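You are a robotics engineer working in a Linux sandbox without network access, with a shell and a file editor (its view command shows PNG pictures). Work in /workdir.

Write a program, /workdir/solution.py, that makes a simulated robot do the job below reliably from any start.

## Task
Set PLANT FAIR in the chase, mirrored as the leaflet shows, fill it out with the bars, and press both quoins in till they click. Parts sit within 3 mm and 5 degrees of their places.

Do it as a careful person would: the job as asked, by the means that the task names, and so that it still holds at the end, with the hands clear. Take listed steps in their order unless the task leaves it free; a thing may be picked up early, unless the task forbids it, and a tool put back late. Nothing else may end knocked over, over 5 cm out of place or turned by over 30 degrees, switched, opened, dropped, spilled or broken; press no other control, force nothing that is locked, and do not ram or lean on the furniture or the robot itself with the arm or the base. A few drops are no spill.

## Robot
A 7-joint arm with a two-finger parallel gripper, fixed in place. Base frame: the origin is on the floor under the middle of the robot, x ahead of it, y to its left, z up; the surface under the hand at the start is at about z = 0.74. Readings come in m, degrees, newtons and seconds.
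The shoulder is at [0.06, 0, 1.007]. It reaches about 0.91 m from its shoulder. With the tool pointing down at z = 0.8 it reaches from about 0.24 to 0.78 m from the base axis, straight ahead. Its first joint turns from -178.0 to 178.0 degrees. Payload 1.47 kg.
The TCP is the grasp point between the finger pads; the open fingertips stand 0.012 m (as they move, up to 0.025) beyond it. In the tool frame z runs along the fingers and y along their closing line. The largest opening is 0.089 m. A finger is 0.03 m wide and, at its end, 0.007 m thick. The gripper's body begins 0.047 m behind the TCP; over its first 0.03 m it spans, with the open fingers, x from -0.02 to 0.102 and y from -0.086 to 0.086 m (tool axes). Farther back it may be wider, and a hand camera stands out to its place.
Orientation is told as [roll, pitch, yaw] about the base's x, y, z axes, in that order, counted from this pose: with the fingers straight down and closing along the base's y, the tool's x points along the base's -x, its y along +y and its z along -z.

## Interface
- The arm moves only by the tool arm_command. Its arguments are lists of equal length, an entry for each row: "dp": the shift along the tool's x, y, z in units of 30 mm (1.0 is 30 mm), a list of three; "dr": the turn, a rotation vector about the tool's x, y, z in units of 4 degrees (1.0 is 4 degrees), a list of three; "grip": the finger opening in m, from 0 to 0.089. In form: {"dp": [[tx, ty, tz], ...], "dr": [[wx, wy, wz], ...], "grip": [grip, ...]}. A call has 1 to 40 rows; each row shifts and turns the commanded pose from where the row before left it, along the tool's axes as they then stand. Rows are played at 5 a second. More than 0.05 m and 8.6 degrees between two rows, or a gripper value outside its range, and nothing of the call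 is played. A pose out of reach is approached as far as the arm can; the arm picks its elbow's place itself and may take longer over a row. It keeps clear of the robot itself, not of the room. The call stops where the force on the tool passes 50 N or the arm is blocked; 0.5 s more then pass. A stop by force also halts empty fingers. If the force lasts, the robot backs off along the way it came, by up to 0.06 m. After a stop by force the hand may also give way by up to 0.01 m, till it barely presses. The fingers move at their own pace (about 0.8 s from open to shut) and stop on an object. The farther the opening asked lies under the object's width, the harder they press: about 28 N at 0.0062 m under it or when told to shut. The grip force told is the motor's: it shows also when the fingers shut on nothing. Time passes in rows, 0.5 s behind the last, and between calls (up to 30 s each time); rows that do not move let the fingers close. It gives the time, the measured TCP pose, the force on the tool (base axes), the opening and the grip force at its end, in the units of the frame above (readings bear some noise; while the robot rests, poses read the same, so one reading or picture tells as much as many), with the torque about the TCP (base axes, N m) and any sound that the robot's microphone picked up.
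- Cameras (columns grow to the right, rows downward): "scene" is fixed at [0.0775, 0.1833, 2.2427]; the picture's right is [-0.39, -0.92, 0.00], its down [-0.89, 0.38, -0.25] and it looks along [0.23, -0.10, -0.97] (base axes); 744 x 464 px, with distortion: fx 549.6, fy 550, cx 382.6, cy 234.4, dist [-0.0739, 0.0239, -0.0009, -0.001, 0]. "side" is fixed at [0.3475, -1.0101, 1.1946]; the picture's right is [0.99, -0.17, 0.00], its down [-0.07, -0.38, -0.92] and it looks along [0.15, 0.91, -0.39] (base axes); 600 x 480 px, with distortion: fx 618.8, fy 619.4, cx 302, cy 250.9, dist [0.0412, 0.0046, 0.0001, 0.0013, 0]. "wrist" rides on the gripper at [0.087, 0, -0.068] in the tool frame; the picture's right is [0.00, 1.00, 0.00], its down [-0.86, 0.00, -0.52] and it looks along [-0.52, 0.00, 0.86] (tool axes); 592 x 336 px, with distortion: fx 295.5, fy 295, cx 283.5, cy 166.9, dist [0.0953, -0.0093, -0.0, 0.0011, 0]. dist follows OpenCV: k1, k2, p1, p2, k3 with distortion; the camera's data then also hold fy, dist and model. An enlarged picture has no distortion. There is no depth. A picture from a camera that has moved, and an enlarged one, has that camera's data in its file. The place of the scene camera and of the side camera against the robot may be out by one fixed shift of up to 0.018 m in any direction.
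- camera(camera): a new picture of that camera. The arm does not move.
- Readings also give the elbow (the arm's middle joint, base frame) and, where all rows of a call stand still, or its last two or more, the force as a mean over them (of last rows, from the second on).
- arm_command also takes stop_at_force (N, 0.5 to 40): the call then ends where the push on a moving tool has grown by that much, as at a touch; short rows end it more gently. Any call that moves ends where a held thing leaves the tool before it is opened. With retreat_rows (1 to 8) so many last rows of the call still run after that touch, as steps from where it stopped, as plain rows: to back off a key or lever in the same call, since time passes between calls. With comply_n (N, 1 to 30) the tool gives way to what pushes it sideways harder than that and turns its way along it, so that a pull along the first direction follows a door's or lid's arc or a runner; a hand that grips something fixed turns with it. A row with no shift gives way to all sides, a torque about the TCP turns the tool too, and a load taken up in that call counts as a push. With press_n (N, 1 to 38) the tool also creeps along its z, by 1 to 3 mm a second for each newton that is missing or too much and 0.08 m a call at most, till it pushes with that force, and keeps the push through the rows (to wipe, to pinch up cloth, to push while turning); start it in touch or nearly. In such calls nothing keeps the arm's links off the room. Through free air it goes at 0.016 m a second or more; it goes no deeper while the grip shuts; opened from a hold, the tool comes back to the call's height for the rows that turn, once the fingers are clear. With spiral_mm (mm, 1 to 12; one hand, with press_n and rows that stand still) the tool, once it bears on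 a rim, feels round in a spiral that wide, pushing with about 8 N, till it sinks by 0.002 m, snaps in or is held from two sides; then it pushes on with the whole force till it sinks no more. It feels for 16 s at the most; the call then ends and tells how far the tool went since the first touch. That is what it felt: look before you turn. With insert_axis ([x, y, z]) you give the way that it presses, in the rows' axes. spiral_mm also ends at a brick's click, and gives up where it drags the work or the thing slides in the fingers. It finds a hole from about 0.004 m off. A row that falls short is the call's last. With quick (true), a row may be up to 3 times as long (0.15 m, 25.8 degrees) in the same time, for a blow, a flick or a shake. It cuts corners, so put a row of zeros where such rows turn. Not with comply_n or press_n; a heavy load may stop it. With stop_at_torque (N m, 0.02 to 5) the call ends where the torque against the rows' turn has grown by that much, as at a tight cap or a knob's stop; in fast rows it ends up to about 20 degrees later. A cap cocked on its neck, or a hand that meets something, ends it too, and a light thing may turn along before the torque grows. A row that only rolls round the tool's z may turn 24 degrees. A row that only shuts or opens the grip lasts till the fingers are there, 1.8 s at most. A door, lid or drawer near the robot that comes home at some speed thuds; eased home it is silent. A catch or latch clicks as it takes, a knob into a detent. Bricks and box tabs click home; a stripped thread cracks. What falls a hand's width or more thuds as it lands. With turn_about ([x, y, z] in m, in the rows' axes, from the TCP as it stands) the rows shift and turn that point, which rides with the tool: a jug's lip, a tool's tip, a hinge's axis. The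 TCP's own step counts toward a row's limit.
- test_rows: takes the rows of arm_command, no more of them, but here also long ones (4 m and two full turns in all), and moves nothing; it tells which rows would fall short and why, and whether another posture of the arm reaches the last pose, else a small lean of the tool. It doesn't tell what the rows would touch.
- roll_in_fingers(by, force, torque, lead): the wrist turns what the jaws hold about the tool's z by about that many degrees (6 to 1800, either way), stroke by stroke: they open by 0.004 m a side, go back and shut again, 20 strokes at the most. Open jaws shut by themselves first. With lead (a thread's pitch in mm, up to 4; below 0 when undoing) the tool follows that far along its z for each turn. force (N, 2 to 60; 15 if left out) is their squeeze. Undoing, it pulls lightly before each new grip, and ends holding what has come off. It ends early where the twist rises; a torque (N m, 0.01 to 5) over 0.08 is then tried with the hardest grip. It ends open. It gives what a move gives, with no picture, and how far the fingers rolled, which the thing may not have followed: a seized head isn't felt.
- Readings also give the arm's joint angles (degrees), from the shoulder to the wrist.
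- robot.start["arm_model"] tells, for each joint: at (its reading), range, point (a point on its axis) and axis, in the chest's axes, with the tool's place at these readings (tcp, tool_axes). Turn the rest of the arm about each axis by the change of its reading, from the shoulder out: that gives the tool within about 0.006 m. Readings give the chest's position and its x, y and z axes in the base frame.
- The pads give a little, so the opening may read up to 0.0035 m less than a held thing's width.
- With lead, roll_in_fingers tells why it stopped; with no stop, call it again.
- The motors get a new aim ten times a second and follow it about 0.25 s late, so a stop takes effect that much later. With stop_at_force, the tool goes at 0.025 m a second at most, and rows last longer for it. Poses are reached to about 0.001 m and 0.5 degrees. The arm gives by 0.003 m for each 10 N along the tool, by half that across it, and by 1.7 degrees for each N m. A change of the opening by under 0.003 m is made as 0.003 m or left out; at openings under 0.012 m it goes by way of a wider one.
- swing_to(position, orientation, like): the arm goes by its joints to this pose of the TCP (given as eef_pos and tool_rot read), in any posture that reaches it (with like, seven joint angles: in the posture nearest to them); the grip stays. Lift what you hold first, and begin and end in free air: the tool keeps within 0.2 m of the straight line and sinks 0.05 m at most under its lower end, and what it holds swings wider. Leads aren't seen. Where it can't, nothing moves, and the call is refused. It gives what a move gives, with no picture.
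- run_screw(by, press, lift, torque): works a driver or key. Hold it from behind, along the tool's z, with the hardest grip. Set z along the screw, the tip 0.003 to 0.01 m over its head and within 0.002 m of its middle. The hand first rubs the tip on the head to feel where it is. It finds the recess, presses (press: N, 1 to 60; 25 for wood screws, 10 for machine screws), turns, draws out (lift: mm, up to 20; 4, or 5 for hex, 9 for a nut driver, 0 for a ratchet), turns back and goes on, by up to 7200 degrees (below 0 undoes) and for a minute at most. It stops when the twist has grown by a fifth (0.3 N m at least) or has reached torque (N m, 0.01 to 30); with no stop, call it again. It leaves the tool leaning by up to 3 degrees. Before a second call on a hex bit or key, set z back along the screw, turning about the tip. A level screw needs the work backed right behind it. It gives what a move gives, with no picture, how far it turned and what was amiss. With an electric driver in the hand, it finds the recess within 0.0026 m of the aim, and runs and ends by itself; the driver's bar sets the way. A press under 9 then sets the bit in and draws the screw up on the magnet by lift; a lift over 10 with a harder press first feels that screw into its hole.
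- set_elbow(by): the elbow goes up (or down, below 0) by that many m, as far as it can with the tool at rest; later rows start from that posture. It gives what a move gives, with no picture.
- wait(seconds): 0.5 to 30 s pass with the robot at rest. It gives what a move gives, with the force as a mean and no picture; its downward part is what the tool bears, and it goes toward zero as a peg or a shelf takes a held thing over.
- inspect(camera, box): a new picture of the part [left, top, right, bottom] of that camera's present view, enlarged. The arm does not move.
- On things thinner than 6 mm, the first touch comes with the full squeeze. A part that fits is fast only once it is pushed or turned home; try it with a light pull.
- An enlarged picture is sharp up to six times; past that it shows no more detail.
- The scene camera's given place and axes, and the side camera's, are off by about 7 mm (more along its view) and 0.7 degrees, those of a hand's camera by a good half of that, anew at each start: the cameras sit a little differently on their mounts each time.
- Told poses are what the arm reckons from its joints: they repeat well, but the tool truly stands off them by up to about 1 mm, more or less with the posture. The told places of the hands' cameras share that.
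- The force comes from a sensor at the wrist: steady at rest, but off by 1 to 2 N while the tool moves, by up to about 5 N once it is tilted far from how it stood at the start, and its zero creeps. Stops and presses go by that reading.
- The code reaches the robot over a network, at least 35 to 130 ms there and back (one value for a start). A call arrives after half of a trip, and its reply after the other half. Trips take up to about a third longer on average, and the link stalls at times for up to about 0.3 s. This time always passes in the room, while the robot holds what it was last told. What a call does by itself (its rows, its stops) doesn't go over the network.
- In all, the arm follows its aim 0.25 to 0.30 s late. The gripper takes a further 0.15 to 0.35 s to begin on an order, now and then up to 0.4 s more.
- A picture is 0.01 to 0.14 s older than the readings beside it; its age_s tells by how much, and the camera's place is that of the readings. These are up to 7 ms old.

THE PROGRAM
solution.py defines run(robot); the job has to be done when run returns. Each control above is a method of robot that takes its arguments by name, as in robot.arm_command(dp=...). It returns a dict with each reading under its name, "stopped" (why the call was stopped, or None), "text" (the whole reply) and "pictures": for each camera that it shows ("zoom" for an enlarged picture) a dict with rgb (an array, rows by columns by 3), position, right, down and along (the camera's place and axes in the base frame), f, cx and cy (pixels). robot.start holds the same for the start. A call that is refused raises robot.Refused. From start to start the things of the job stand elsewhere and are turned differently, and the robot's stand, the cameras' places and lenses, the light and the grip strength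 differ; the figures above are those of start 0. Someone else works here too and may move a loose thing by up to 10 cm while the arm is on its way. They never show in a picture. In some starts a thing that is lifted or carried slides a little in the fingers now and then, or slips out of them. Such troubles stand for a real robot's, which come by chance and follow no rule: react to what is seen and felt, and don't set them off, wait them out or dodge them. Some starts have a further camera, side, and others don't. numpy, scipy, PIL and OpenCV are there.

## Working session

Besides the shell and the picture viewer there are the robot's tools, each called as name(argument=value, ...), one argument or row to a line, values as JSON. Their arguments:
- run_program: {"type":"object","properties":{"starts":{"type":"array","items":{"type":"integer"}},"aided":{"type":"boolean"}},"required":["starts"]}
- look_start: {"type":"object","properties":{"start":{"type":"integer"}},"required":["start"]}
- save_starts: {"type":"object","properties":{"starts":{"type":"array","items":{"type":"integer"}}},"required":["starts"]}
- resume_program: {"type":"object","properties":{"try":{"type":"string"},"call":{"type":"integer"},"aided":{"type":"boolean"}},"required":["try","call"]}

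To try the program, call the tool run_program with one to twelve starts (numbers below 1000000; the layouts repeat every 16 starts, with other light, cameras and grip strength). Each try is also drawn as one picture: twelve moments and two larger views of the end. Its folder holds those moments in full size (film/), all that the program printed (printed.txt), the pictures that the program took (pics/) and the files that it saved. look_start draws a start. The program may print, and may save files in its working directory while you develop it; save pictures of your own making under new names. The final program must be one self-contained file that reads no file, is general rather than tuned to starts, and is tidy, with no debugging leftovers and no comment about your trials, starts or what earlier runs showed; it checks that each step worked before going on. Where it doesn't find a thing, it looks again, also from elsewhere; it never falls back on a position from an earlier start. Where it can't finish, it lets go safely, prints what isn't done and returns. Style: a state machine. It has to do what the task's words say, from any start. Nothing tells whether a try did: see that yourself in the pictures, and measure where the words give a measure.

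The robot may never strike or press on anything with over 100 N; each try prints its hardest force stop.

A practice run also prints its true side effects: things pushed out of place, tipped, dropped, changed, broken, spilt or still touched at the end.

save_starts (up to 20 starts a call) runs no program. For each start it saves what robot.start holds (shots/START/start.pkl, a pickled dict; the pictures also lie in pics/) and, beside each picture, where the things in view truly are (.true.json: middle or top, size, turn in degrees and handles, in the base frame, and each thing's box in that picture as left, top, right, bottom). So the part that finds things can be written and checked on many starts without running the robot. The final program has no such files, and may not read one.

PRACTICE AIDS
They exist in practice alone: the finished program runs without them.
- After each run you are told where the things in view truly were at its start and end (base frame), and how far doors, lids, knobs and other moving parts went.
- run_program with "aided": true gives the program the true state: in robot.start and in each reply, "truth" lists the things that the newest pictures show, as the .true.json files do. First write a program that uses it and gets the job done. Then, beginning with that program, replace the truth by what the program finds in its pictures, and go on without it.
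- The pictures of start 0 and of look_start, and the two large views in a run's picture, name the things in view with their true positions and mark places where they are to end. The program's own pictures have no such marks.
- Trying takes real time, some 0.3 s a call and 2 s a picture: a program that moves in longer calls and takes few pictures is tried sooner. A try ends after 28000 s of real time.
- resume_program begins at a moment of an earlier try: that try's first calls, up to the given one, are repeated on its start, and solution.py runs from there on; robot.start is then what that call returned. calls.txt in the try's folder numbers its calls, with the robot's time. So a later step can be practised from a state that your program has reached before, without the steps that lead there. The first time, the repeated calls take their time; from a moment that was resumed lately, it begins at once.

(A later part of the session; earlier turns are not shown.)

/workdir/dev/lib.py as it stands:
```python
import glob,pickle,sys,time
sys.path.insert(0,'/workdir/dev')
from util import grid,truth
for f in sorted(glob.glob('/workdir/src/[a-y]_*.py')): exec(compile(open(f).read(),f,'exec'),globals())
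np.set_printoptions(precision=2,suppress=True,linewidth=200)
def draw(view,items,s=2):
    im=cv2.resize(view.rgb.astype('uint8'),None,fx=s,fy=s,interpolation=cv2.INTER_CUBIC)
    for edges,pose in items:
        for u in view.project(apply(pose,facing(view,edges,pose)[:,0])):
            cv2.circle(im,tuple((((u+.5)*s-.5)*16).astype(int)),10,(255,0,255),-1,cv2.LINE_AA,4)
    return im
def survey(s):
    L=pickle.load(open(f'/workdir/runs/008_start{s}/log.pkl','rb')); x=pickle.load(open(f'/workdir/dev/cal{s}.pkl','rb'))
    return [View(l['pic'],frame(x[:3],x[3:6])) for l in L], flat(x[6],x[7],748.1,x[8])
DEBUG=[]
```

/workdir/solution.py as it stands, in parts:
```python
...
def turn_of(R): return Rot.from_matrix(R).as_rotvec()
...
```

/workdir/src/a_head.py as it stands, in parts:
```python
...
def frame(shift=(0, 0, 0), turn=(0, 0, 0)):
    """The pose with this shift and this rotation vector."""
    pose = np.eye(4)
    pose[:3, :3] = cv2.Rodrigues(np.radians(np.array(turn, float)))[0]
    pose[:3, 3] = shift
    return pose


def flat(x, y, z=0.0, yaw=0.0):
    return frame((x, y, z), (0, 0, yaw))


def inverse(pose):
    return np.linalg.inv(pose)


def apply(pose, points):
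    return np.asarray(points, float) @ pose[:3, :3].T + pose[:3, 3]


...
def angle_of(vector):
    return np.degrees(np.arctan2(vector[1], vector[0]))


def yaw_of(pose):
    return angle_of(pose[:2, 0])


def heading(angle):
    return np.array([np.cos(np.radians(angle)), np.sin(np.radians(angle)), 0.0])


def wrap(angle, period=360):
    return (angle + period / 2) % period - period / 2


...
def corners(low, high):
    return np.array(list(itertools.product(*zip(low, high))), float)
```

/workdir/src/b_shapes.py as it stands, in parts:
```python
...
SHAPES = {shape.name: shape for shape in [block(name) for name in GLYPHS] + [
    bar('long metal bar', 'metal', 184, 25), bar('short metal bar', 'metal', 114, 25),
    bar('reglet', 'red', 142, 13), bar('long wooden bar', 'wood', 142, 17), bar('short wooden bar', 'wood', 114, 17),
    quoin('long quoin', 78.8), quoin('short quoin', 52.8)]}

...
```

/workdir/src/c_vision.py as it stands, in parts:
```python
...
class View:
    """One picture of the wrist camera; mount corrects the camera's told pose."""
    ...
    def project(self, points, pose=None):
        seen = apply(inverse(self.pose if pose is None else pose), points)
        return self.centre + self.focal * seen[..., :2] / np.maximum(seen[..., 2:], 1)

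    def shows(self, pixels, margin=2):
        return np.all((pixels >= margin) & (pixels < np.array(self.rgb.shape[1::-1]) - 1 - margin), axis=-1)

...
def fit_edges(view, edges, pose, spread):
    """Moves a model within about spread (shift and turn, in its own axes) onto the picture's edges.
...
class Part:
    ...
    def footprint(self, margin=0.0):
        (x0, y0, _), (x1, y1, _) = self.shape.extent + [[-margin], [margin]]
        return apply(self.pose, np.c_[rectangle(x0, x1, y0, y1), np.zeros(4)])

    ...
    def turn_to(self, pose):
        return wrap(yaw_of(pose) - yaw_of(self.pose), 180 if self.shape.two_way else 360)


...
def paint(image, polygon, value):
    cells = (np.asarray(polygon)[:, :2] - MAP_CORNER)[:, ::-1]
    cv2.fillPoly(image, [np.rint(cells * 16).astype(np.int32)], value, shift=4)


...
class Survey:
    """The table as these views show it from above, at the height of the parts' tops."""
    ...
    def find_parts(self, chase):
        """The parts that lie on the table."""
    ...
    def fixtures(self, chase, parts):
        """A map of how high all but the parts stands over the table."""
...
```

```bash
cd /workdir && cat > src/d_arm.py <<'E'
# --------------------------------------------------------------------------------------- arm

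SHOULDER = np.array([60.0, 0.0, 1007.0])
ARM_LENGTH, WRIST_BACK, WRIST_ASIDE = 648.8, 246.8, 76.0
OPEN, FINGER_WIDE, FINGER_THICK = 89.0, 30.0, 8.5
LENS = np.array([87.0, 0.0, -68.0])
FAR_BOX, HELD_BOX = [104, 0, 464, 204], [28, 0, 556, 300]       # ahead of the fingers; with them
SIGHT = 21.0        # the middle of FAR_BOX lies this far off the fingers' direction
DOWN = np.diag([1.0, -1.0, -1.0, 1.0])


class Setback(Exception):
    """A step hasn't worked, and the table has to be looked at again."""


def fingertips(opening):
    """How far the fingers reach beyond the TCP."""
    return np.interp(opening, (0, 12, 20, 30, 45, 60, 75, 89), (24.3, 25.3, 25.2, 25.0, 23.7, 21.2, 17.3, 12.3))


def hand(position, yaw, tilt=0.0):
    """The TCP's pose with the camera toward yaw, and the fingers leaning that way by tilt."""
    return flat(*position, yaw) @ frame(turn=(0, -tilt, 0)) @ DOWN


def raised(pose, by):
    return flat(0, 0, by) @ pose


def around_shoulder(radius, bearing, z):
    return SHOULDER * (1, 1, 0) + radius * heading(bearing) + z * UP


def to_polar(pose):
    """Radius, bearing and height of the TCP; the hand's twist against the arm; its lean outward and sideways."""
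    offset = pose[:2, 3] - SHOULDER[:2]
    local = flat(0, 0, 0, -angle_of(offset)) @ pose
    lean = np.degrees(np.arccos(np.clip(-local[2, 2], -1, 1))) * heading(angle_of(local[:2, 2]))
    twist = yaw_of(frame(turn=np.cross(UP, lean)) @ local)
    return np.array([np.linalg.norm(offset), angle_of(offset), pose[2, 3], twist, *lean[:2]])


def from_polar(radius, bearing, z, twist, outward, sideways):
    return (flat(*around_shoulder(radius, bearing, z), bearing) @ frame(turn=(sideways, -outward, 0))
            @ flat(0, 0, 0, twist) @ DOWN)


def reachable(pose, spare=4.0):
    wrist = apply(pose, (0, 0, -WRIST_BACK)) - SHOULDER
    along = wrist @ pose[:3, 2]
    stretch = np.hypot(along, np.sqrt(wrist @ wrist - along ** 2) - WRIST_ASIDE)
    twist, lean = abs(to_polar(pose)[3]), np.linalg.norm(to_polar(pose)[4:])
    return stretch < ARM_LENGTH - spare and np.linalg.norm(wrist[:2]) > 240 and twist < 165 - 0.7 * lean


def way(start, goal, pace, eased=True):
    """Poses from start to goal that go around the shoulder, at most pace apart."""
    a, b = to_polar(start), to_polar(goal)
    change = b - a
    length = np.linalg.norm(change[:3] * (1, np.radians(max(a[0], b[0])), 1))
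    turn = abs(change[1] + change[3]) + np.linalg.norm(change[4:]) + np.radians(abs(change[1])) * np.linalg.norm(b[4:])
    count = int(np.ceil(max(length / pace, turn / 8.2) * (1.25 if eased else 1)))
    shares = np.arange(1, count + 1) / max(count, 1)
    if eased:
        shares -= 0.25 * np.sin(2 * np.pi * shares) / (2 * np.pi)
    return [from_polar(*(a + share * change)) for share in shares]


def viewpoint(point, pose, distance):
    """The pose, turned like this one, from which the camera has this point in the middle of FAR_BOX."""
    sight = LENS + distance * np.array([-np.sin(np.radians(SIGHT)), 0, np.cos(np.radians(SIGHT))])
    return frame(point - apply(pose, sight)) @ pose


class Arm:
    def __init__(self, robot):
        self.robot = robot
        self.opening = OPEN
        self.mount = np.eye(4)
        self.note(robot.start)

    def note(self, reply):
        self.reply = reply
        self.pose = frame(1000 * np.array(reply['eef_pos']))
        self.pose[:3, :3] = Rotation.from_euler('xyz', reply['tool_rot'], degrees=True).as_matrix() * (-1, 1, -1)
        self.width = 1000 * reply['gripper_width']

    def swing(self, pose):
        """Goes there by the joints, into the posture with the elbow up and the wrist untwisted."""
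        angles = Rotation.from_matrix(pose[:3, :3] * (-1, 1, -1)).as_euler('xyz', degrees=True)
        self.note(self.robot.swing_to(position=(pose[:3, 3] / 1000).tolist(), orientation=angles.tolist(),
                                      like=[float(to_polar(pose)[1]), 0, 0, 110, 0, 55, 0]))

    def play(self, poses, rest=0, **options):
        """Goes through these poses, one for each row; tells whether it got to the last."""
        steps = [inverse(a) @ b for a, b in zip([self.pose] + poses, poses)] + [np.eye(4)] * rest
        for first in range(0, len(steps), 40):
            rows = steps[first:first + 40]
            self.note(self.robot.arm_command(dp=[(row[:3, 3] / 30).tolist() for row in rows],
                                             dr=[(turn_of(row) / 4).tolist() for row in rows],
                                             grip=[self.opening / 1000] * len(rows), **options))
            if self.reply['stopped'] or any('out of reach' in key for key in self.reply):
                return False
        return True

    def move(self, *goals, pace=48, rest=0):
        """Goes through free air."""
        poses = [self.pose]
        for goal in goals:
            poses += way(poses[-1], goal, pace)
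        if not self.play(poses[1:], rest):
            raise Setback(self.reply['stopped'] or 'a pose is out of reach')

    def feel(self, goal, force=4.0, pace=4.0, rest=0):
        """Goes slowly till it touches something; tells whether the way was free."""
        return self.play(way(self.pose, goal, pace, eased=False), rest, stop_at_force=force)

    def trim(self, goal):
        """Takes up what the last move has missed."""
        for _ in range(3):
            miss = inverse(self.pose) @ goal
            if np.linalg.norm(miss[:3, 3]) < 0.35 and np.linalg.norm(turn_of(miss)) < 0.3:
                break
            self.move(goal, rest=2)

    def grip(self, opening):
        self.opening = float(np.clip(opening, 0, OPEN))
        self.play([], rest=3)

    def look(self, box=FAR_BOX):
        return View(self.robot.inspect(camera='wrist', box=box)['pictures']['zoom'], self.mount)


E
cat > src/e_plan.py <<'E'
# ---------------------------------------------------------------------------------- planning

@dataclass(eq=False)
class Slot:
    """A part's place in the chase, and how it gets there."""
    name: str
    place: np.ndarray       # in the chase's frame
    tips: float             # the fingertips' height over the part's foot in the grip
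    floor: float            # the height over the bed that they keep, to clear the neighbours
    entry: tuple            # the part is let down this far beside its place,
    drop: tuple = (0, 0)    # and let go this far from it, to be pushed the rest of the way
    part: Part = None       # what sits there
    tries: int = 0


def forme():
    """The places in the leaflet's order; the type keeps to the head and the left, so that the last bars go in."""
    def row(x, names):
        edges = 67 - np.cumsum([0] + [TYPE_WIDTHS[name] for name in names])
        return [Slot(name, flat(x + 0.8, y + 0.8), 12, BAR_HIGH + 1.3, (-1.5, -1.5))
                for name, y in zip(names, (edges[1:] + edges[:-1]) / 2)]
    return [Slot('long metal bar', flat(57.7, 0, 0, 90), 3, 0, (-14, 0), (-14, 0)),
            Slot('short metal bar', flat(-12.4, 80.2), 3, 0, (0, -14), (0, -14)),
            *row(23.5, 'TNALP'),
            Slot('reglet', flat(-3.0, -3.2, 0, 90), 3, 0, (-14, -1.5), (-14, 0)),
            *row(-31.5, ['flower', *'RIAF', 'flower']),
            Slot('long wooden bar', flat(-60.9, -3.2, 0, 90), 9.5, TYPE_HIGH + 1, (0, -1.5)),
            Slot('short wooden bar', flat(-12.3, -83.4), 9.5, TYPE_HIGH + 1, (0, 0)),
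            Slot('long quoin', flat(-78.4, 0, 0, 90), 7, BAR_HIGH + 1.3, (0, 0)),
            Slot('short quoin', flat(0, -100.9), 7, BAR_HIGH + 1.3, (0, 0))]


@dataclass(eq=False)
class Grasp:
    purpose: str            # 'set', 'fetch' or 'turn'
    part: Part
    hold: np.ndarray        # the TCP's pose in the part's frame
    width: float
    opening: float = OPEN
    after: np.ndarray = None    # for a turn: the TCP's pose at its end, in the part's frame before it

    def pose(self):
        return self.part.pose @ self.hold


def hand_points(opening):
    """Points on the underside of the fingers, the gripper and the wrist, in the tool's frame."""
    tip = fingertips(opening)
    points = [(x, side * (opening / 2 + y), tip - back) for x in np.linspace(-15, 15, 7) for side in (-1, 1)
              for y, back in itertools.product((0, FINGER_THICK / 2, FINGER_THICK), (0, 8, 16, 24))]
    points += [(x, side * (opening / 2 + y), tip - back) for x in (-18, 0, 18) for side in (-1, 1)
               for y, back in ((16, 28), (26, 42))]
    points += itertools.product(np.linspace(-20, 102, 6), np.linspace(-86, 86, 7), (-47, -77))
    points += [55 * heading(angle) + z * UP for angle in range(0, 360, 45) for z in (-100, -160, -220)]
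    return np.array(points)


def on_floor(pose, width, floor):
    """This pose, raised or lowered till the lowest corner of the fingers is at this height."""
    tips = corners((-FINGER_WIDE / 2, -width / 2, fingertips(width)), (FINGER_WIDE / 2, width / 2, fingertips(width)))
    return raised(pose, floor - apply(pose, tips)[:, 2].min())


def pinch(point, yaw, tilt, width, at):
    """The pose that has this point at[0] along the pads and at[1] up from the fingertips."""
    return hand(point, yaw, tilt) @ frame((-at[0], 0, at[1] - fingertips(width)))


class Planner:
    """Chooses grasps and free spots from the heights of all that is on the table."""

    def __init__(self, fixtures, table, others, part):
        self.table, self.part = table, part
        self.others = fixtures.copy()
        for other in others:
            self.others = self.with_part(other)
        self.all = cv2.dilate(self.with_part(part), np.ones((4, 4)))
        self.others = cv2.dilate(self.others, np.ones((4, 4)))

    def with_part(self, part):
        heights = np.zeros_like(self.others)
        paint(heights, part.footprint(), part.top() - self.table)
        return np.maximum(heights, self.others)

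    def clear(self, points, heights):
        rows, columns = np.clip(np.rint(points[:, :2] - MAP_CORNER).astype(int), 0, np.array(MAP_SIZE) - 1).T
        return np.all(points[:, 2] - self.table > heights[rows, columns] + 0.9)

    def feasible(self, grasp):
        """Whether the hand gets to this grasp and can shut; sets the opening to come with."""
        pose = grasp.pose()
        if not (reachable(pose) and self.clear(apply(pose, hand_points(grasp.width)), self.others)):
            return False
        for opening in np.minimum(grasp.width + np.array([12, 9, 6, 18, 26, 36, 48, 62]), OPEN):
            points = hand_points(opening)
            if all(self.clear(apply(pose, points - back * UP), self.all) for back in (0, 12, 25, 50)):
                grasp.opening = opening
                return True
        return False

    def grasp_to_set(self, slot, chase):
        """An upright grasp with which the part can go straight to its place."""
        shape, grasps = self.part.shape, []
        for side in (0, 180):
            if shape.name in GLYPHS:    # along the block, the fingers short of its left neighbour
                width, yaw, point = shape.size[0], side + 90, (0, min(0, (shape.size[1] - FINGER_WIDE) / 2 - 1.5), 0)
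            else:                       # across the bar, with one end in the camera's view
                width, yaw, point = shape.size[1], side, max(0, shape.size[0] / 2 - 76) * heading(side)
            hold = on_floor(hand(point, yaw), width, slot.tips)
            if reachable(chase @ slot.place @ hold):
                grasps += [Grasp('set', Part(shape, self.part.pose @ flat(0, 0, 0, turn)), hold, width)
                           for turn in ((0, 180) if shape.two_way else (0,))]

        def twisting(grasp):
            here, there = to_polar(grasp.pose())[3], to_polar(chase @ slot.place @ grasp.hold)[3]
            return abs(here - there) + abs(here)
        return next(filter(self.feasible, sorted(grasps, key=twisting)), None)

    def grasp_to_fetch(self):
        """Any grasp that lifts the part, the straighter the better."""
        size, options = self.part.shape.size, []
        for across, side, skew, tilt, share in itertools.product(
                (0, 1), (0, 180), range(-60, 61, 10), (0, 12, 22, 30, 38, 45), (0, -0.12, 0.12, -0.25, 0.25)):
            if size[across] < 50:
                cost = tilt / 30 + abs(skew) / 10 + abs(share) * (20 if self.part.shape.colour == 'metal' else 8)
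                options.append((cost, across, side + skew + 90 * (1 - across), tilt, share))
        for _, across, yaw, tilt, share in sorted(options):
            point = size * (share * across, share * (1 - across), 0.5)
            hold = on_floor(pinch(point, yaw, tilt, size[across], (-min(tilt / 5, 6), 6)), size[across], 2.5)
            grasp = Grasp('fetch', self.part, hold, size[across])
            if self.feasible(grasp):
                return grasp
        return None

    def grasp_to_turn(self):
        """A grasp by the ends that rolls a toppled part most of the way back onto its foot."""
        shape = self.part.shape
        axis = shape.upright / 90
        width = abs(shape.size @ axis)
        grasps = []
        for yaw in (angle_of(axis) + 90, angle_of(axis) - 90):
            tilts = (-20, 52) if np.cross(heading(yaw), UP) @ axis > 0 else (52, -20)
            holds = [on_floor(pinch(shape.size * (0, 0, 0.5), yaw, tilt, width, (-7, 2)), width, 1.5) for tilt in tilts]
            grasp = Grasp('turn', self.part, holds[0], width, after=holds[1])
            end = self.part.pose @ grasp.after
            if reachable(end) and self.clear(apply(end, hand_points(OPEN)), self.others):
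                grasps.append(grasp)
        return next(filter(self.feasible, grasps), None) if self.has_room(self.part, 15) else None

    def has_room(self, part, margin):
        outline = part.footprint(margin)
        shares = np.linspace(0, 1, 30)[:, None, None]
        points = outline[0] + shares * (outline[1] - outline[0]) + shares.swapaxes(0, 1) * (outline[3] - outline[0])
        return self.clear(points.reshape(-1, 3) + UP, self.others)

    def spot(self, pose, held, width):
        """Where the hand, now at this pose, can set the held part down with room all round it."""
        polar = to_polar(pose)
        if np.linalg.norm(polar[4:]) < 5:
            polar[3] = wrap(polar[3] - yaw_of(pose @ held) + polar[1], 180)
        spots = [from_polar(radius, bearing, *polar[2:]) for radius in range(400, 641, 20) for bearing in range(-60, 61, 3)]
        spots.sort(key=lambda spot: np.linalg.norm(spot[:3, 3] - pose[:3, 3]))
        for margin, spot in itertools.product((32, 20), spots):
            if (self.has_room(Part(self.part.shape, spot @ held), margin) and reachable(spot, 30)
                    and self.clear(apply(raised(spot, 1), hand_points(width + 20)), self.others)):
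                return spot
        return None


E
cat > src/f_job.py <<'E'
# ------------------------------------------------------------------------------------ the job

TABLE = 740.0           # roughly; the fingers feel for the true height
CARRY = 42.0            # a carried part's foot keeps this far over the table
LOOK = 310.0            # from the camera to a part that it looks at
PUSHER = 7.5            # from the middle of the shut fingers to their back


class Job:
    """The state machine: each state does one step, checks it, and returns the next state."""

    def __init__(self, robot):
        self.arm = Arm(robot)
        self.slots = forme()
        self.table, self.grey, self.chase, self.fixtures = TABLE, None, None, None
        self.parts, self.surveys = [], 0
        self.slot = self.grasp = self.planner = self.held = None

    def run(self):
        self.arm.swing(self.over(around_shoulder(400, 0, TABLE)))
        state = self.find_chase
        while state:
            trace(self, state)
            try:
                state = state()
            except Setback as trouble:
                print('Setback:', trouble)
                state = self.recover

    # -- looking

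    def over(self, point, height=480):
        """The pose from which the camera looks straight down at this point."""
        radius, bearing = to_polar(frame(point))[:2]
        middle = around_shoulder(np.clip(radius, 380, 730), bearing, self.table)
        return viewpoint(middle, hand(middle, bearing, SIGHT), height)

    def view_from(self, pose, box=FAR_BOX):
        self.arm.move(pose, rest=2)
        return self.arm.look(box)

    def survey(self):
        """Views of the whole table, each time from a little elsewhere."""
        shift = (0, 9, -9)[self.surveys % 3]
        self.surveys += 1
        stations = [(420, 18), (420, 54), *[(730, bearing) for bearing in (52, 26, 0, -26, -52)], (420, -54), (420, -18)]
        return [self.view_from(self.over(around_shoulder(radius, bearing + shift, self.table)))
                for radius, bearing in stations]

    def take_stock(self, views):
        survey = Survey(views, self.table, self.grey)
        self.parts = survey.find_parts(self.chase)
        self.fixtures = survey.fixtures(self.chase, self.parts)
        say('stock', len(self.parts))

    def look_again(self, point):
        """Brings the parts around this point up to date."""
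        view = self.view_from(self.over(point, 400))
        found = [part for part in Survey([view], self.table, self.grey).find_parts(self.chase)
                 if view.shows(view.project(part.footprint(5))).all()]
        self.parts = found + [part for part in self.parts if not view.shows(view.project(part.footprint(10))).all()
                              and all(other.distance(part.pose[:, 3]) > 10 for other in found)]

    # -- states

    def find_chase(self):
        self.views = self.survey()
        survey = Survey(self.views, self.table)
        self.grey, self.chase = survey.grey, survey.find_chase()
        if self.chase is not None:
            return self.calibrate
        return self.find_chase if self.surveys < 3 else self.finish

    def calibrate(self):
        """Measures the chase and the camera's seat on the hand, by touch and from several sides."""
        arm, middle, yaw = self.arm, self.chase[:3, 3], yaw_of(self.chase)
        views = [self.view_from(viewpoint(apply(self.chase, (0, aside, 0)), hand(middle, yaw + twist, tilt), distance),
                                HELD_BOX)
                 for aside, twist, tilt, distance in ((-130, 0, 28, 420), (130, 0, 28, 420), (-20, 90, 0, 320),
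                                                      (0, 0, -8, 320), (20, -90, 0, 320))]
        fits = [fit_edges(view, CHASE_EDGES, self.chase, (7, 7, 5, 0.5, 0.5, 2)) for view in views]
        if min(score for _, score in fits) < 0.6:
            return self.find_chase if self.surveys < 3 else self.finish
        arm.opening = 0.0
        arm.move(on_floor(hand(middle, yaw - 90), 0, middle[2] + 35))
        touched = not arm.feel(raised(arm.pose, -28)) or not arm.feel(raised(arm.pose, -20), 3, 0.8)
        bed = arm.pose[2, 3] - fingertips(0)
        arm.move(raised(arm.pose, 60))
        arm.opening = OPEN
        if not touched:
            return self.finish
        marks = np.array([(*corner, z) for corner in OPENING for z in (0, WALL_HIGH)])

        def misses(x):
            chase, mount = flat(x[6], x[7], bed, x[8]), frame(x[:3], x[3:6])
            return np.concatenate([x[:3] / 10, x[3:6]] + [
                (view.project(apply(chase, marks), view.told @ mount) - view.project(apply(seen, marks))).ravel()
                for view, (seen, _) in zip(views, fits)])
        x = least_squares(misses, [0, 0, 0, 0, 0, 0, *middle[:2], yaw]).x
        say('cal', x, bed, np.std(misses(x)), [round(float(s), 2) for _, s in fits])
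        self.chase, arm.mount, self.table = flat(x[6], x[7], bed, x[8]), frame(x[:3], x[3:6]), bed - BED_HIGH
        for view in self.views:
            view.pose = view.told @ arm.mount
        self.take_stock(self.views)
        return self.choose

    def search(self):
        self.take_stock(self.survey())
        return self.choose

    def choose(self):
        """Takes the next empty place, a part for it and a grasp."""
        self.slot = slot = next((slot for slot in self.slots if slot.part is None), None)
        if slot is None:
            return self.finish
        slot.tries += 1
        if slot.tries > 8:
            return self.finish
        for part in sorted((part for part in self.parts if part.shape.name == slot.name),
                           key=lambda part: part.distance(SHOULDER)):
            others = [other for other in self.parts + [s.part for s in self.slots if s.part] if other is not part]
            self.planner = planner = Planner(self.fixtures, self.table, others, part)
            self.grasp = (planner.grasp_to_set(slot, self.chase) if part.shape.upright is None
                          else planner.grasp_to_turn()) or planner.grasp_to_fetch()
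            if self.grasp:
                say(slot.name, self.grasp.purpose, to_polar(self.grasp.pose()), self.grasp.opening)
                return self.approach
        return self.search

    def approach(self):
        """Looks at the part from over its grasp."""
        part = self.grasp.part
        self.arm.opening = OPEN
        view = self.view_from(viewpoint(apply(part.pose, part.shape.size * (0, 0, 0.5)), self.grasp.pose(), LOOK))
        pose, score = fit_edges(view, part.shape.edges, part.pose, (1.5, 1.5, 0, 0, 0, 1.5))
        say('  seen', round(float(score), 2), (inverse(part.pose) @ pose)[:3, 3], part.turn_to(pose))
        if score < 0.5:
            return self.search
        part.pose = pose
        return self.pick

    def pick(self):
        arm, grasp = self.arm, self.grasp
        pose = grasp.pose()
        arm.opening = grasp.opening
        arm.move(pose @ frame((0, 0, -30 / -pose[2, 2])), rest=2)
        if not arm.feel(pose, rest=2):
            raise Setback(f'the fingers met something on the way to the {self.slot.name}')
        arm.grip(0)
        arm.grip(0)
        self.held = inverse(grasp.hold)
        self.held[[0, 2], 3] = (inverse(arm.pose) @ grasp.part.pose)[[0, 2], 3] if grasp.purpose == 'set' else self.held[[0, 2], 3]
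        self.picked = arm.pose
        say('  grip', arm.width, grasp.width, (inverse(pose) @ arm.pose)[:3, 3], arm.reply['force'])
        self.parts.remove(self.planner.part)
        if arm.width < min(grasp.part.shape.size) - 4:
            raise Setback(f'the fingers missed the {self.slot.name}')
        return {'set': self.carry, 'fetch': self.set_aside, 'turn': self.turn_over}[grasp.purpose]

    def bring(self, goal):
        """Carries the held part to over this pose, turning it well away from the leaflet."""
        arm = self.arm
        ends = [raised(pose, self.table + CARRY - (pose @ self.held)[2, 3]) for pose in (arm.pose, goal)]
        inner = [from_polar(np.clip(polar[0], 400, 570), *polar[1:]) for polar in map(to_polar, ends)]
        arm.move(ends[0], pace=15)
        arm.move(*inner, ends[1], pace=30, rest=2)
        self.check_grip()

    def check_grip(self):
        if self.arm.width < min(self.grasp.part.shape.size) - 4:
            raise Setback(f'the {self.slot.name} has slipped out')

    def let_go(self, extra):
        """Opens the fingers and draws them back."""
        arm = self.arm
        arm.grip(arm.width + extra)
        arm.grip(arm.opening)
        arm.move(arm.pose @ frame((0, 0, -40)), pace=15)
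        arm.opening, self.held = OPEN, None

    def set_aside(self):
        """Puts the held part on a free spot within easy reach."""
        arm = self.arm
        spot = self.planner.spot(self.picked, self.held, arm.width)
        if spot is None:
            spot = self.picked
        self.bring(spot)
        arm.move(raised(spot, 30))
        arm.feel(raised(spot, 0.3), 3)
        point = (arm.pose @ self.held)[:3, 3]
        self.let_go(14)
        self.look_again(point)
        return self.choose

    def turn_over(self):
        arm, grasp = self.arm, self.grasp
        end = grasp.part.pose @ grasp.after
        arm.move(raised(arm.pose, 25), raised(end, 25), raised(end, 8), pace=15)
        self.check_grip()
        arm.feel(end, 3, 1.5)
        self.let_go(12)
        self.look_again(grasp.part.pose[:3, 3])
        return self.choose

    def goal(self, offset, foot):
        """The TCP's pose that holds the part this far beside its place and this high over the bed."""
        return self.chase @ flat(*offset, foot) @ self.slot.place @ inverse(self.held)

    def carry(self):
        """Brings the part over its place and looks how it sits in the fingers."""
        arm, shape = self.arm, self.grasp.part.shape
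        self.bring(self.goal(self.slot.entry, 0))
        across = np.abs(self.held[1, :3]) > 0.5
        spread = np.r_[np.where(across, 0.3, 2), np.where(across, 2, 0.3)]
        pose, score = fit_edges(arm.look(HELD_BOX), shape.edges, arm.pose @ self.held, spread)
        slide = inverse(arm.pose @ self.held) @ pose
        say('  held', round(float(score), 2), slide[:3, 3], turn_of(slide), arm.width)
        self.held = inverse(arm.pose) @ pose
        return self.insert

    def insert(self):
        arm, slot = self.arm, self.slot
        foot = max(0.4, on_floor(self.goal(slot.entry, 0), arm.width, self.chase[2, 3] + slot.floor)[2, 3]
                   - self.goal(slot.entry, 0)[2, 3])
        arm.move(self.goal(slot.entry, 26), rest=2)
        arm.trim(self.goal(slot.entry, 26))
        free = arm.feel(self.goal(slot.entry, foot), 4, 2.5, rest=2)
        say('  down', free, foot, (inverse(self.chase @ slot.place) @ arm.pose @ self.held)[:3, 3], arm.reply['force'])
        if not free and (inverse(self.chase) @ arm.pose @ self.held)[2, 3] > foot + 2:
            return self.carry
        if slot.entry != slot.drop:
            arm.feel(self.goal(slot.drop, foot), 6, 1, rest=2)
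        at = inverse(self.chase) @ arm.pose @ self.held
        say('  at', at[:3, 3] - slot.place[:3, 3], turn_of(inverse(slot.place) @ at), arm.reply['force'])
        self.let_go(5)
        if any(slot.drop):
            self.push(np.sign(-np.array(slot.drop)), np.linalg.norm(slot.drop))
        return self.check

    def push(self, direction, length):
        """Pushes the part home with the backs of the shut fingers."""
        arm, slot = self.arm, self.slot
        shape, direction = SHAPES[slot.name], np.append(direction, 0)
        back = abs(shape.size @ (direction @ slot.place[:3, :3])) / 2 + PUSHER
        yaw = yaw_of(self.chase) + angle_of(direction) + 90
        yaw = yaw_of(arm.pose) + wrap(yaw - yaw_of(arm.pose), 180)

        def behind(gap, height):
            point = apply(self.chase, slot.place[:3, 3] - (back + gap) * direction)
            return on_floor(hand(point, yaw), 0, point[2] + height)
        arm.opening = 0.0
        arm.move(behind(length + 5, 30), rest=3)
        arm.feel(behind(length + 5, 4))
        free = arm.feel(behind(3, 4), 5, 3) and arm.feel(behind(-2, 4), 4, 0.7)
        say('  push', free, (inverse(self.chase) @ arm.pose)[:3, 3] - (inverse(self.chase) @ behind(0, 4))[:3, 3], arm.reply['force'])
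        arm.move(frame(self.chase[:3, :3] @ (-3 * direction)) @ arm.pose, behind(5, 35), pace=15)
        arm.opening = OPEN

    def check(self):
        """Looks whether the part sits in its place."""
        slot, shape = self.slot, SHAPES[self.slot.name]
        place = self.chase @ slot.place
        view = self.view_from(viewpoint(apply(place, shape.size * UP), self.arm.pose, LOOK))
        tops = shape.edges[shape.edges[:, 0, 2] > shape.size[2] - 0.1]
        pose, score = fit_edges(view, tops, place, (1, 1, 0, 0, 0, 1))
        off = inverse(self.chase) @ pose
        say('  check', round(float(score), 2), off[:3, 3] - slot.place[:3, 3], wrap(yaw_of(off) - yaw_of(slot.place)))
        slot.part = Part(shape, pose)
        return self.lock if shape.colour == 'brass' else self.choose

    def lock(self):
        """Presses the quoin down till it clicks."""
        arm, place = self.arm, self.chase @ self.slot.place
        arm.opening = 0.0
        arm.move(on_floor(hand(place[:3, 3], yaw_of(arm.pose)), 0, place[2, 3] + 36), rest=2)
        arm.feel(raised(arm.pose, -22), 3, 1.5)
        say('  touch', arm.pose[2, 3] - fingertips(0) - place[2, 3], arm.reply['text'])
        for force in (12, 24, 36):
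            arm.play([], rest=10, press_n=force)
            say('  press', arm.pose[2, 3] - fingertips(0) - place[2, 3], arm.reply['text'])
        arm.move(raised(arm.pose, 40), pace=15)
        arm.opening = OPEN
        return self.choose

    def recover(self):
        arm = self.arm
        arm.grip(arm.width + 10)
        arm.move(raised(arm.pose, 60))
        arm.opening, self.held = OPEN, None
        return self.search

    def finish(self):
        self.view_from(self.over(self.chase[:3, 3], 320))
        missing = [slot.name for slot in self.slots if slot.part is None]
        print('Not done: ' + ', '.join(missing) if missing else 'The forme is set and locked.')
        return None


def run(robot):
    Job(robot).run()
E
cat > src/z_dev.py <<'E'


# ---- development only
import pickle
DEBUG=[]; LOG=[]; LINES=[]
np.set_printoptions(precision=2,suppress=True,linewidth=200)
class Rec:
    def __init__(s,r): s.r=r; s.start=r.start; s.Refused=r.Refused; s.n=0; s.t=0; LOG.append(('start',{},{k:v for k,v in r.start.items() if k!='pictures'}))
    def __getattr__(s,n):
        def f(**k):
            r=getattr(s.r,n)(**k); s.n+=1; s.t=r.get('time',s.t); LOG.append((n,k,r))
            if r.get('stopped') and 'changed by as much' not in r['stopped']: say('   !!',r['stopped'])
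            for key in r:
                if 'reach' in key or 'sound' in key or 'heard' in key or 'microphone' in key: say('   !!',key,r[key])
            return r
        return f
def say(*a):
    LINES.append(' '.join(str(round(float(x),2)) if isinstance(x,(float,np.floating)) else str(x) for x in a))
def trace(job,state):
    r=job.arm.robot
    LOG.append(('state',state.__name__,dict(call=r.n,slot=job.slot and job.slot.name,chase=job.chase,mount=job.arm.mount,held=job.held,grey=job.grey,table=job.table,parts=[(p.shape.name,p.shape.upright,p.pose) for p in job.parts],grasp=job.grasp and (job.grasp.purpose,job.grasp.part.shape.name,job.grasp.part.shape.upright,job.grasp.part.pose,job.grasp.hold))))
    if state.__name__ in ('choose','search','recover','finish'): say('#',state.__name__,'call',r.n,'t',r.t,'q',job.arm.reply['joint angles'])
    if r.n>1500: raise RuntimeError('too long')
_run=run
def run(robot):
    import traceback
    try: _run(Rec(robot))
    except Exception: say(traceback.format_exc()); print(traceback.format_exc()[-600:])
    finally:
        pickle.dump(LOG,open('log.pkl','wb')); open('trace.txt','w').write('\n'.join(LINES)+'\n')
E
cat > build.sh <<'E'
#!/bin/sh
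cd /workdir && cat src/[a-z]_*.py > solution.py && python3 -c "import ast;ast.parse(open('solution.py').read())" && wc -l solution.py
E
chmod +x build.sh && ./build.sh
cat > /tmp/a.py <<'E'
exec(open('/workdir/dev/lib.py').read())
def say(*a): pass
for s in range(16):
    if s<8:
        V,ch=survey(s)
        for v in V[:7]: v.rgb=v.rgb[:324]
        S=Survey(V[:7],740); P=S.find_parts(ch); H=S.fixtures(ch,P); pickle.dump((ch,H,[(p.shape.name,p.shape.upright,p.pose) for p in P]),open(f'dev/world{s}.pkl','wb'))
    else: break
    t=time.time(); o=[]
    for slot in forme():
        p=min([p for p in P if p.shape.name==slot.name],key=lambda p:p.distance(SHOULDER))
        pl=Planner(H,740,[q for q in P if q is not p],p)
        g=(pl.grasp_to_set(slot,ch) if p.shape.upright is None else pl.grasp_to_turn()) or pl.grasp_to_fetch()
        if g is None: o.append(f'{slot.name}: NONE r={p.distance(SHOULDER):.0f}')
        elif g.purpose!='set':
            pol=to_polar(g.pose()); sp=pl.spot(g.pose(),inverse(g.hold),g.width) if g.purpose=='fetch' else np.eye(4)
            o.append(f"{slot.name}:{g.purpose} r={p.distance(SHOULDER):.0f} lean={np.hypot(*pol[4:]):.0f} tw={pol[3]:.0f} skew={wrap(yaw_of(g.hold),90):.0f} op={g.opening:.0f}{' NOSPOT' if sp is None else ''}")
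        P.remove(p)
    print(s,round(time.time()-t,1),'; '.join(o))
E
python3 /tmp/a.py
```

```text
1107 solution.py
0 0.3 P:fetch r=842 lean=45 tw=-37 skew=0 op=40; reglet:fetch r=754 lean=12 tw=6 skew=0 op=25; A:fetch r=847 lean=38 tw=-19 skew=-0 op=54; flower:fetch r=797 lean=22 tw=-18 skew=0 op=33; long quoin:fetch r=701 lean=0 tw=2 skew=0 op=33; short quoin:fetch r=767 lean=22 tw=40 skew=0 op=33
1 0.2 short metal bar:fetch r=724 lean=12 tw=-49 skew=0 op=37; flower:fetch r=809 lean=30 tw=-4 skew=0 op=54; long wooden bar:fetch r=768 lean=38 tw=-65 skew=0 op=29; long quoin:turn r=585 lean=20 tw=39 skew=0 op=89; short quoin:fetch r=715 lean=0 tw=-53 skew=0 op=33
2 0.2 long metal bar:fetch r=793 lean=22 tw=22 skew=0 op=37; short metal bar:fetch r=840 lean=38 tw=12 skew=0 op=37; A:fetch r=733 lean=12 tw=-38 skew=-0 op=54; long quoin:fetch r=678 lean=0 tw=37 skew=0 op=33; short quoin:fetch r=719 lean=0 tw=-27 skew=0 op=33
3 0.3 T:fetch r=833 lean=38 tw=-34 skew=10 op=54; N:fetch r=745 lean=12 tw=29 skew=0 op=54; P:fetch r=764 lean=30 tw=27 skew=-0 op=54; F:fetch r=719 lean=0 tw=163 skew=0 op=54; flower:fetch r=765 lean=12 tw=16 skew=0 op=54; long quoin:turn r=658 lean=20 tw=-88 skew=0 op=89; short quoin:fetch r=807 lean=45 tw=-53 skew=10 op=33
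4 0.3 P:fetch r=811 lean=30 tw=15 skew=0 op=54; reglet:fetch r=721 lean=12 tw=-18 skew=0 op=25; F:fetch r=782 lean=22 tw=-27 skew=0 op=36; flower:fetch r=764 lean=12 tw=31 skew=0 op=33; long quoin:fetch r=821 lean=30 tw=10 skew=0 op=33; short quoin:fetch r=708 lean=12 tw=1 skew=0 op=33
5 0.4 N:fetch r=853 lean=45 tw=-26 skew=20 op=60; L:fetch r=807 lean=45 tw=-39 skew=-20 op=41; flower:fetch r=852 lean=45 tw=25 skew=0 op=33; long quoin:fetch r=634 lean=0 tw=-90 skew=0 op=33; short quoin:fetch r=808 lean=30 tw=-34 skew=20 op=51
6 0.3 long metal bar:fetch r=822 lean=38 tw=41 skew=-10 op=37; T:fetch r=772 lean=22 tw=-15 skew=-0 op=54; P:fetch r=726 lean=12 tw=1 skew=0 op=40; flower:fetch r=734 lean=12 tw=46 skew=0 op=54; long quoin:turn r=593 lean=52 tw=-55 skew=0 op=89; short quoin:fetch r=700 lean=0 tw=132 skew=0 op=33
7 0.2 T:fetch r=745 lean=12 tw=37 skew=-0 op=54; reglet:fetch r=775 lean=22 tw=34 skew=0 op=25; A:fetch r=822 lean=45 tw=46 skew=0 op=54; F:fetch r=731 lean=12 tw=3 skew=0 op=54; long quoin:fetch r=380 lean=0 tw=97 skew=0 op=33; short quoin:turn r=639 lean=20 tw=-51 skew=0 op=65
```

run_program(
  starts=[1],
)

```text
start 1: the program ran to its end; ended at 1564 s after 1501 calls; force stops 0; side effects: none; picture: runs/009_start1/film.png
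truly, at the start (base frame, m): long metal bar middle [0.382, -0.039, 0.749], turned 67.0 degrees; short metal bar middle [0.552, -0.53, 0.749], turned 84.0 degrees; red reglet middle [0.501, -0.178, 0.749], turned -12.0 degrees; short wooden bar middle [0.701, -0.213, 0.749], turned -128.0 degrees; long wooden bar middle [0.742, -0.353, 0.749], turned -92.0 degrees; wood type t block middle [0.347, 0.147, 0.752], turned 77.0 degrees; wood type n block middle [0.441, 0.303, 0.752], turned -77.0 degrees; wood type a block middle [0.74, 0.046, 0.752], turned 39.0 degrees; wood type l block middle [0.531, 0.34, 0.752], turned -109.0 degrees; wood type p block middle [0.435, 0.411, 0.752], turned -8.0 degrees; flower ornament middle [0.783, 0.363, 0.752], turned -158.0 degrees; wood type r block middle [0.376, 0.332, 0.752], turned -150.0 degrees; wood type i block middle [0.52, 0.204, 0.752], turned -80.0 degrees; wood type a block middle [0.568, 0.503, 0.752], turned -136.0 degrees; wood type f block middle [0.597, 0.22, 0.752], turned 134.0 degrees; flower ornament middle [0.438, 0.121, 0.752], turned -67.0 degrees
truly, at the end (base frame, m): long metal bar middle [0.652, -0.011, 0.757], turned 90.0 degrees; short metal bar middle [0.607, -0.516, 0.749], turned 84.0 degrees; red reglet middle [0.501, -0.178, 0.749], turned -12.0 degrees; short wooden bar middle [0.701, -0.213, 0.749], turned -128.0 degrees; long wooden bar middle [0.742, -0.353, 0.749], turned -92.0 degrees; wood type t block middle [0.347, 0.147, 0.752], turned 77.0 degrees; wood type n block middle [0.441, 0.303, 0.752], turned -77.0 degrees; wood type a block middle [0.74, 0.046, 0.752], turned 39.0 degrees; wood type l block middle [0.531, 0.34, 0.752], turned -109.0 degrees; wood type p block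 middle [0.435, 0.411, 0.752], turned -8.0 degrees; flower ornament middle [0.783, 0.363, 0.752], turned -158.0 degrees; wood type r block middle [0.376, 0.332, 0.752], turned -150.0 degrees; wood type i block middle [0.52, 0.204, 0.752], turned -80.0 degrees; wood type a block middle [0.568, 0.503, 0.752], turned -136.0 degrees; wood type f block middle [0.597, 0.22, 0.752], turned 134.0 degrees; flower ornament middle [0.438, 0.121, 0.752], turned -67.0 degrees
ack: a pose is out of reach
Setback: a pose is out of reach
Setback: a pose is out of reach
Setback: a pose is out of reach
Setback: a pose is out of reach
Setback: a pose is out of reach
Setback: a pose is out of reach
Setback: a pose is out of reach
Setback: a pose is out of reach
Setback: a pose is out of reach
Setback: a pose is out of reach
Setback: a pose is out of reach
Setback: a pose is out of reach
Setback: a pose is out of reach
Setback: a pose is out of reach
Setback: a pose is out of reach
Setback: a pose is out of reach
Setback: a pose is out of reach
Setback: a pose is out of reach
Setback: a pose is out of reach
Setback: a pose is out of reach
Setback: a pose is out of reach
Setback: a pose is out of reach
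Setback: a pose is out of reach
Setback: a pose is out of reach
Setback: a pose is out of reach
Setback: a pose is out of reach
Setback: a pose is out of reach
Setback: a pose is out of reach
Setback: a pose is out of reach
Setback: a pose is out of reach
Setback: a pose is out of reach
Setback: a pose is out of reach
Setback: a pose is out of reach
Setback: a pose is out of reach
Setback: a pose is out of reach
Setback: a pose is out of reach
Setback: a pose is out of reach
Setback: a pose is out of reach
Setback: a pose is out of reach
Setback: a pose is out of reach
Setback: a pose is out of reach
Setback: a pose is out of reach
Setback: a pose is out of reach
Setback: a pose is out of reach
Setback: a pose is out of reach
Setback: a pose is out of reach
Setback: a pose is out of reach
Setback: a pose is out of reach
Setback: a pose is out of reach
Setback: a pose is out of reach
Setback: a pose is out of reach
Setback: a pose is out of reach
Setback: a pose is out of reach
Setback: a pose is out of reach
Setback: a pose is out of reach
Setback: a pose is out of reach
Setback: a pose is out of reach
Setback: a pose is out of reach
Setback: a pose is out of reach
Setback: a pose is out of reach
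Setback: a pose is out of reach
Setback: a pose is out of reach
Setback: a pose is out of reach
Traceback (most recent call last):
  File "solution.py", line 1104, in run
    try: _run(Rec(robot))
         ~~~~^^^^^^^^^^^^
  File "solution.py", line 1077, in run
    Job(robot).run()
    ~~~~~~~~~~~~~~^^
  File "solution.py", line 800, in run
    trace(self, state)
    ~~~~~^^^^^^^^^^^^^
  File "solution.py", line 1100, in trace
    if r.n>1500: raise RuntimeError('too long')
                 ^^^^^^^^^^^^^^^^^^^^^^^^^^^^^^
RuntimeError: too long
```

```bash
cd /workdir && head -50 runs/009_start1/trace.txt | cut -c1-260; ls runs
```

```text
cal [ -3.     3.1    4.89   0.08  -0.51  -0.03 604.99 -10.2    0.04] 748.2 0.25 [0.73, 0.76, 0.88, 0.87, 0.88]
stock 18
# choose call 33 t 52.8 q [7.3, 24.5, -10.2, 108.3, 5.5, 47.5, 84.3]
long metal bar set [328.28  -4.26 768.21  70.92   0.     0.  ] 36.6
  seen 0.96 [ 0.22 -0.73  0.  ] 0.02
  grip 24.7 24.6 [ 0.11 -0.41 -0.29] [0.0, 0.1, 0.1]
  held 0.78 [0.72 0.35 0.2 ] [-0.12  0.26  0.1 ] 24.7
  down True 0.4 [-0.12 14.42  0.86] [0.1, 0.6, -0.9]
  at [-14.42  -0.12   0.86] [-0.02  0.16 -0.04] [0.1, 0.6, -0.9]
  push False [-10.69  -0.02   5.  ] [0.1, 0.0, 2.3]
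  check 0.59 [ 0.35 -0.6   0.  ] 0.07
# choose call 56 t 96.8 q [5.8, 26.1, -6.0, 79.0, 2.9, 75.1, -90.8]
short metal bar fetch [721.43 -47.05 770.28 -48.68   7.92  -9.01] 36.6
  seen 0.96 [-0.3  -0.84  0.  ] 0.01
  grip 0.0 24.6 [ 0.14 -0.34 -0.5 ] [0.3, 0.3, 0.1]
# recover call 62 t 111.9 q [-24.7, 66.2, -37.7, 59.4, 29.6, 55.9, 39.8]
# search call 64 t 114.6 q [-24.5, 61.3, -38.9, 58.2, 27.6, 61.7, 40.1]
stock 16
# choose call 82 t 142.8 q [15.3, -40.7, -16.1, 131.2, -15.4, 68.1, 13.3]
short metal bar fetch [750.18 -43.22 770.28 -52.48   7.31  -9.52] 36.6
   !! out of reach, approached as far as the arm can row 17 (row 17: the arm is stretched; short by 0.02 m and 3.0 degrees)
# recover call 83 t 152.2 q [-32.1, 63.4, -28.2, 22.4, 16.0, 88.7, 49.9]
   !! out of reach, approached as far as the arm can row 1 (row 1: the arm is stretched; short by 0.027 m and 0.0 degrees)
# recover call 85 t 154.1 q [-33.5, 65.2, -27.2, 18.0, 15.5, 90.8, 50.4]
   !! out of reach, approached as far as the arm can row 1 (row 1: the arm is stretched; short by 0.025 m and 0.0 degrees)
# recover call 87 t 156.1 q [-33.5, 64.5, -26.7, 18.6, 15.0, 90.9, 50.3]
   !! out of reach, approached as far as the arm can row 1 (row 1: the arm is stretched; short by 0.024 m and 0.0 degrees)
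# recover call 89 t 158.1 q [-32.6, 62.4, -26.7, 21.8, 14.5, 90.0, 50.0]
   !! out of reach, approached as far as the arm can row 1 (row 1: the arm is stretched; short by 0.028 m and 0.0 degrees)
# recover call 91 t 160.2 q [-32.3, 61.7, -26.8, 22.8, 14.8, 89.6, 49.9]
   !! out of reach, approached as far as the arm can row 1 (row 1: the arm is stretched; short by 0.027 m and 0.0 degrees)
# recover call 93 t 162.2 q [-32.4, 61.3, -26.8, 22.9, 14.7, 89.8, 49.8]
   !! out of reach, approached as far as the arm can row 1 (row 1: the arm is stretched; short by 0.027 m and 0.0 degrees)
# recover call 95 t 164.2 q [-32.2, 60.9, -26.9, 23.0, 14.7, 90.1, 49.7]
   !! out of reach, approached as far as the arm can row 1 (row 1: the arm is stretched; short by 0.025 m and 0.0 degrees)
# recover call 97 t 166.5 q [-33.1, 61.7, -26.5, 20.5, 14.6, 91.5, 49.9]
   !! out of reach, approached as far as the arm can row 1 (row 1: the arm is stretched; short by 0.027 m and 0.0 degrees)
# recover call 99 t 168.9 q [-33.1, 61.5, -26.2, 20.4, 14.3, 91.8, 49.9]
   !! out of reach, approached as far as the arm can row 1 (row 1: the arm is stretched; short by 0.026 m and 0.0 degrees)
# recover call 101 t 170.9 q [-32.6, 60.0, -26.0, 22.4, 13.8, 91.3, 49.7]
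   !! out of reach, approached as far as the arm can row 1 (row 1: the arm is stretched; short by 0.028 m and 0.0 degrees)
# recover call 103 t 172.9 q [-32.9, 60.1, -25.6, 21.7, 13.5, 91.7, 49.8]
   !! out of reach, approached as far as the arm can row 1 (row 1: the arm is stretched; short by 0.027 m and 0.0 degrees)
# recover call 105 t 175.0 q [-32.7, 59.4, -25.5, 22.5, 13.2, 91.6, 49.7]
   !! out of reach, approached as far as the arm can row 1 (row 1: the arm is stretched; short by 0.021 m and 0.0 degrees)
# recover call 107 t 177.0 q [-32.7, 58.4, -25.2, 22.8, 13.1, 91.9, 49.6]
   !! out of reach, approached as far as the arm can row 1 (row 1: the arm is stretched; short by 0.027 m and 0.0 degrees)
# recover call 109 t 179.0 q [-32.6, 58.1, -25.3, 22.9, 13.1, 92.2, 49.6]
   !! out of reach, approached as far as the arm can row 1 (row 1: the arm is stretched; short by 0.027 m and 0.0 degrees)
# recover call 111 t 180.9 q [-32.7, 57.8, -25.2, 22.9, 13.0, 92.3, 49.5]
002_start1
003_start1
004_start1
005_start1
006_start1
007_start1
008_start0
008_start1
008_start2
008_start3
008_start4
008_start5
008_start6
008_start7
009_start1
```

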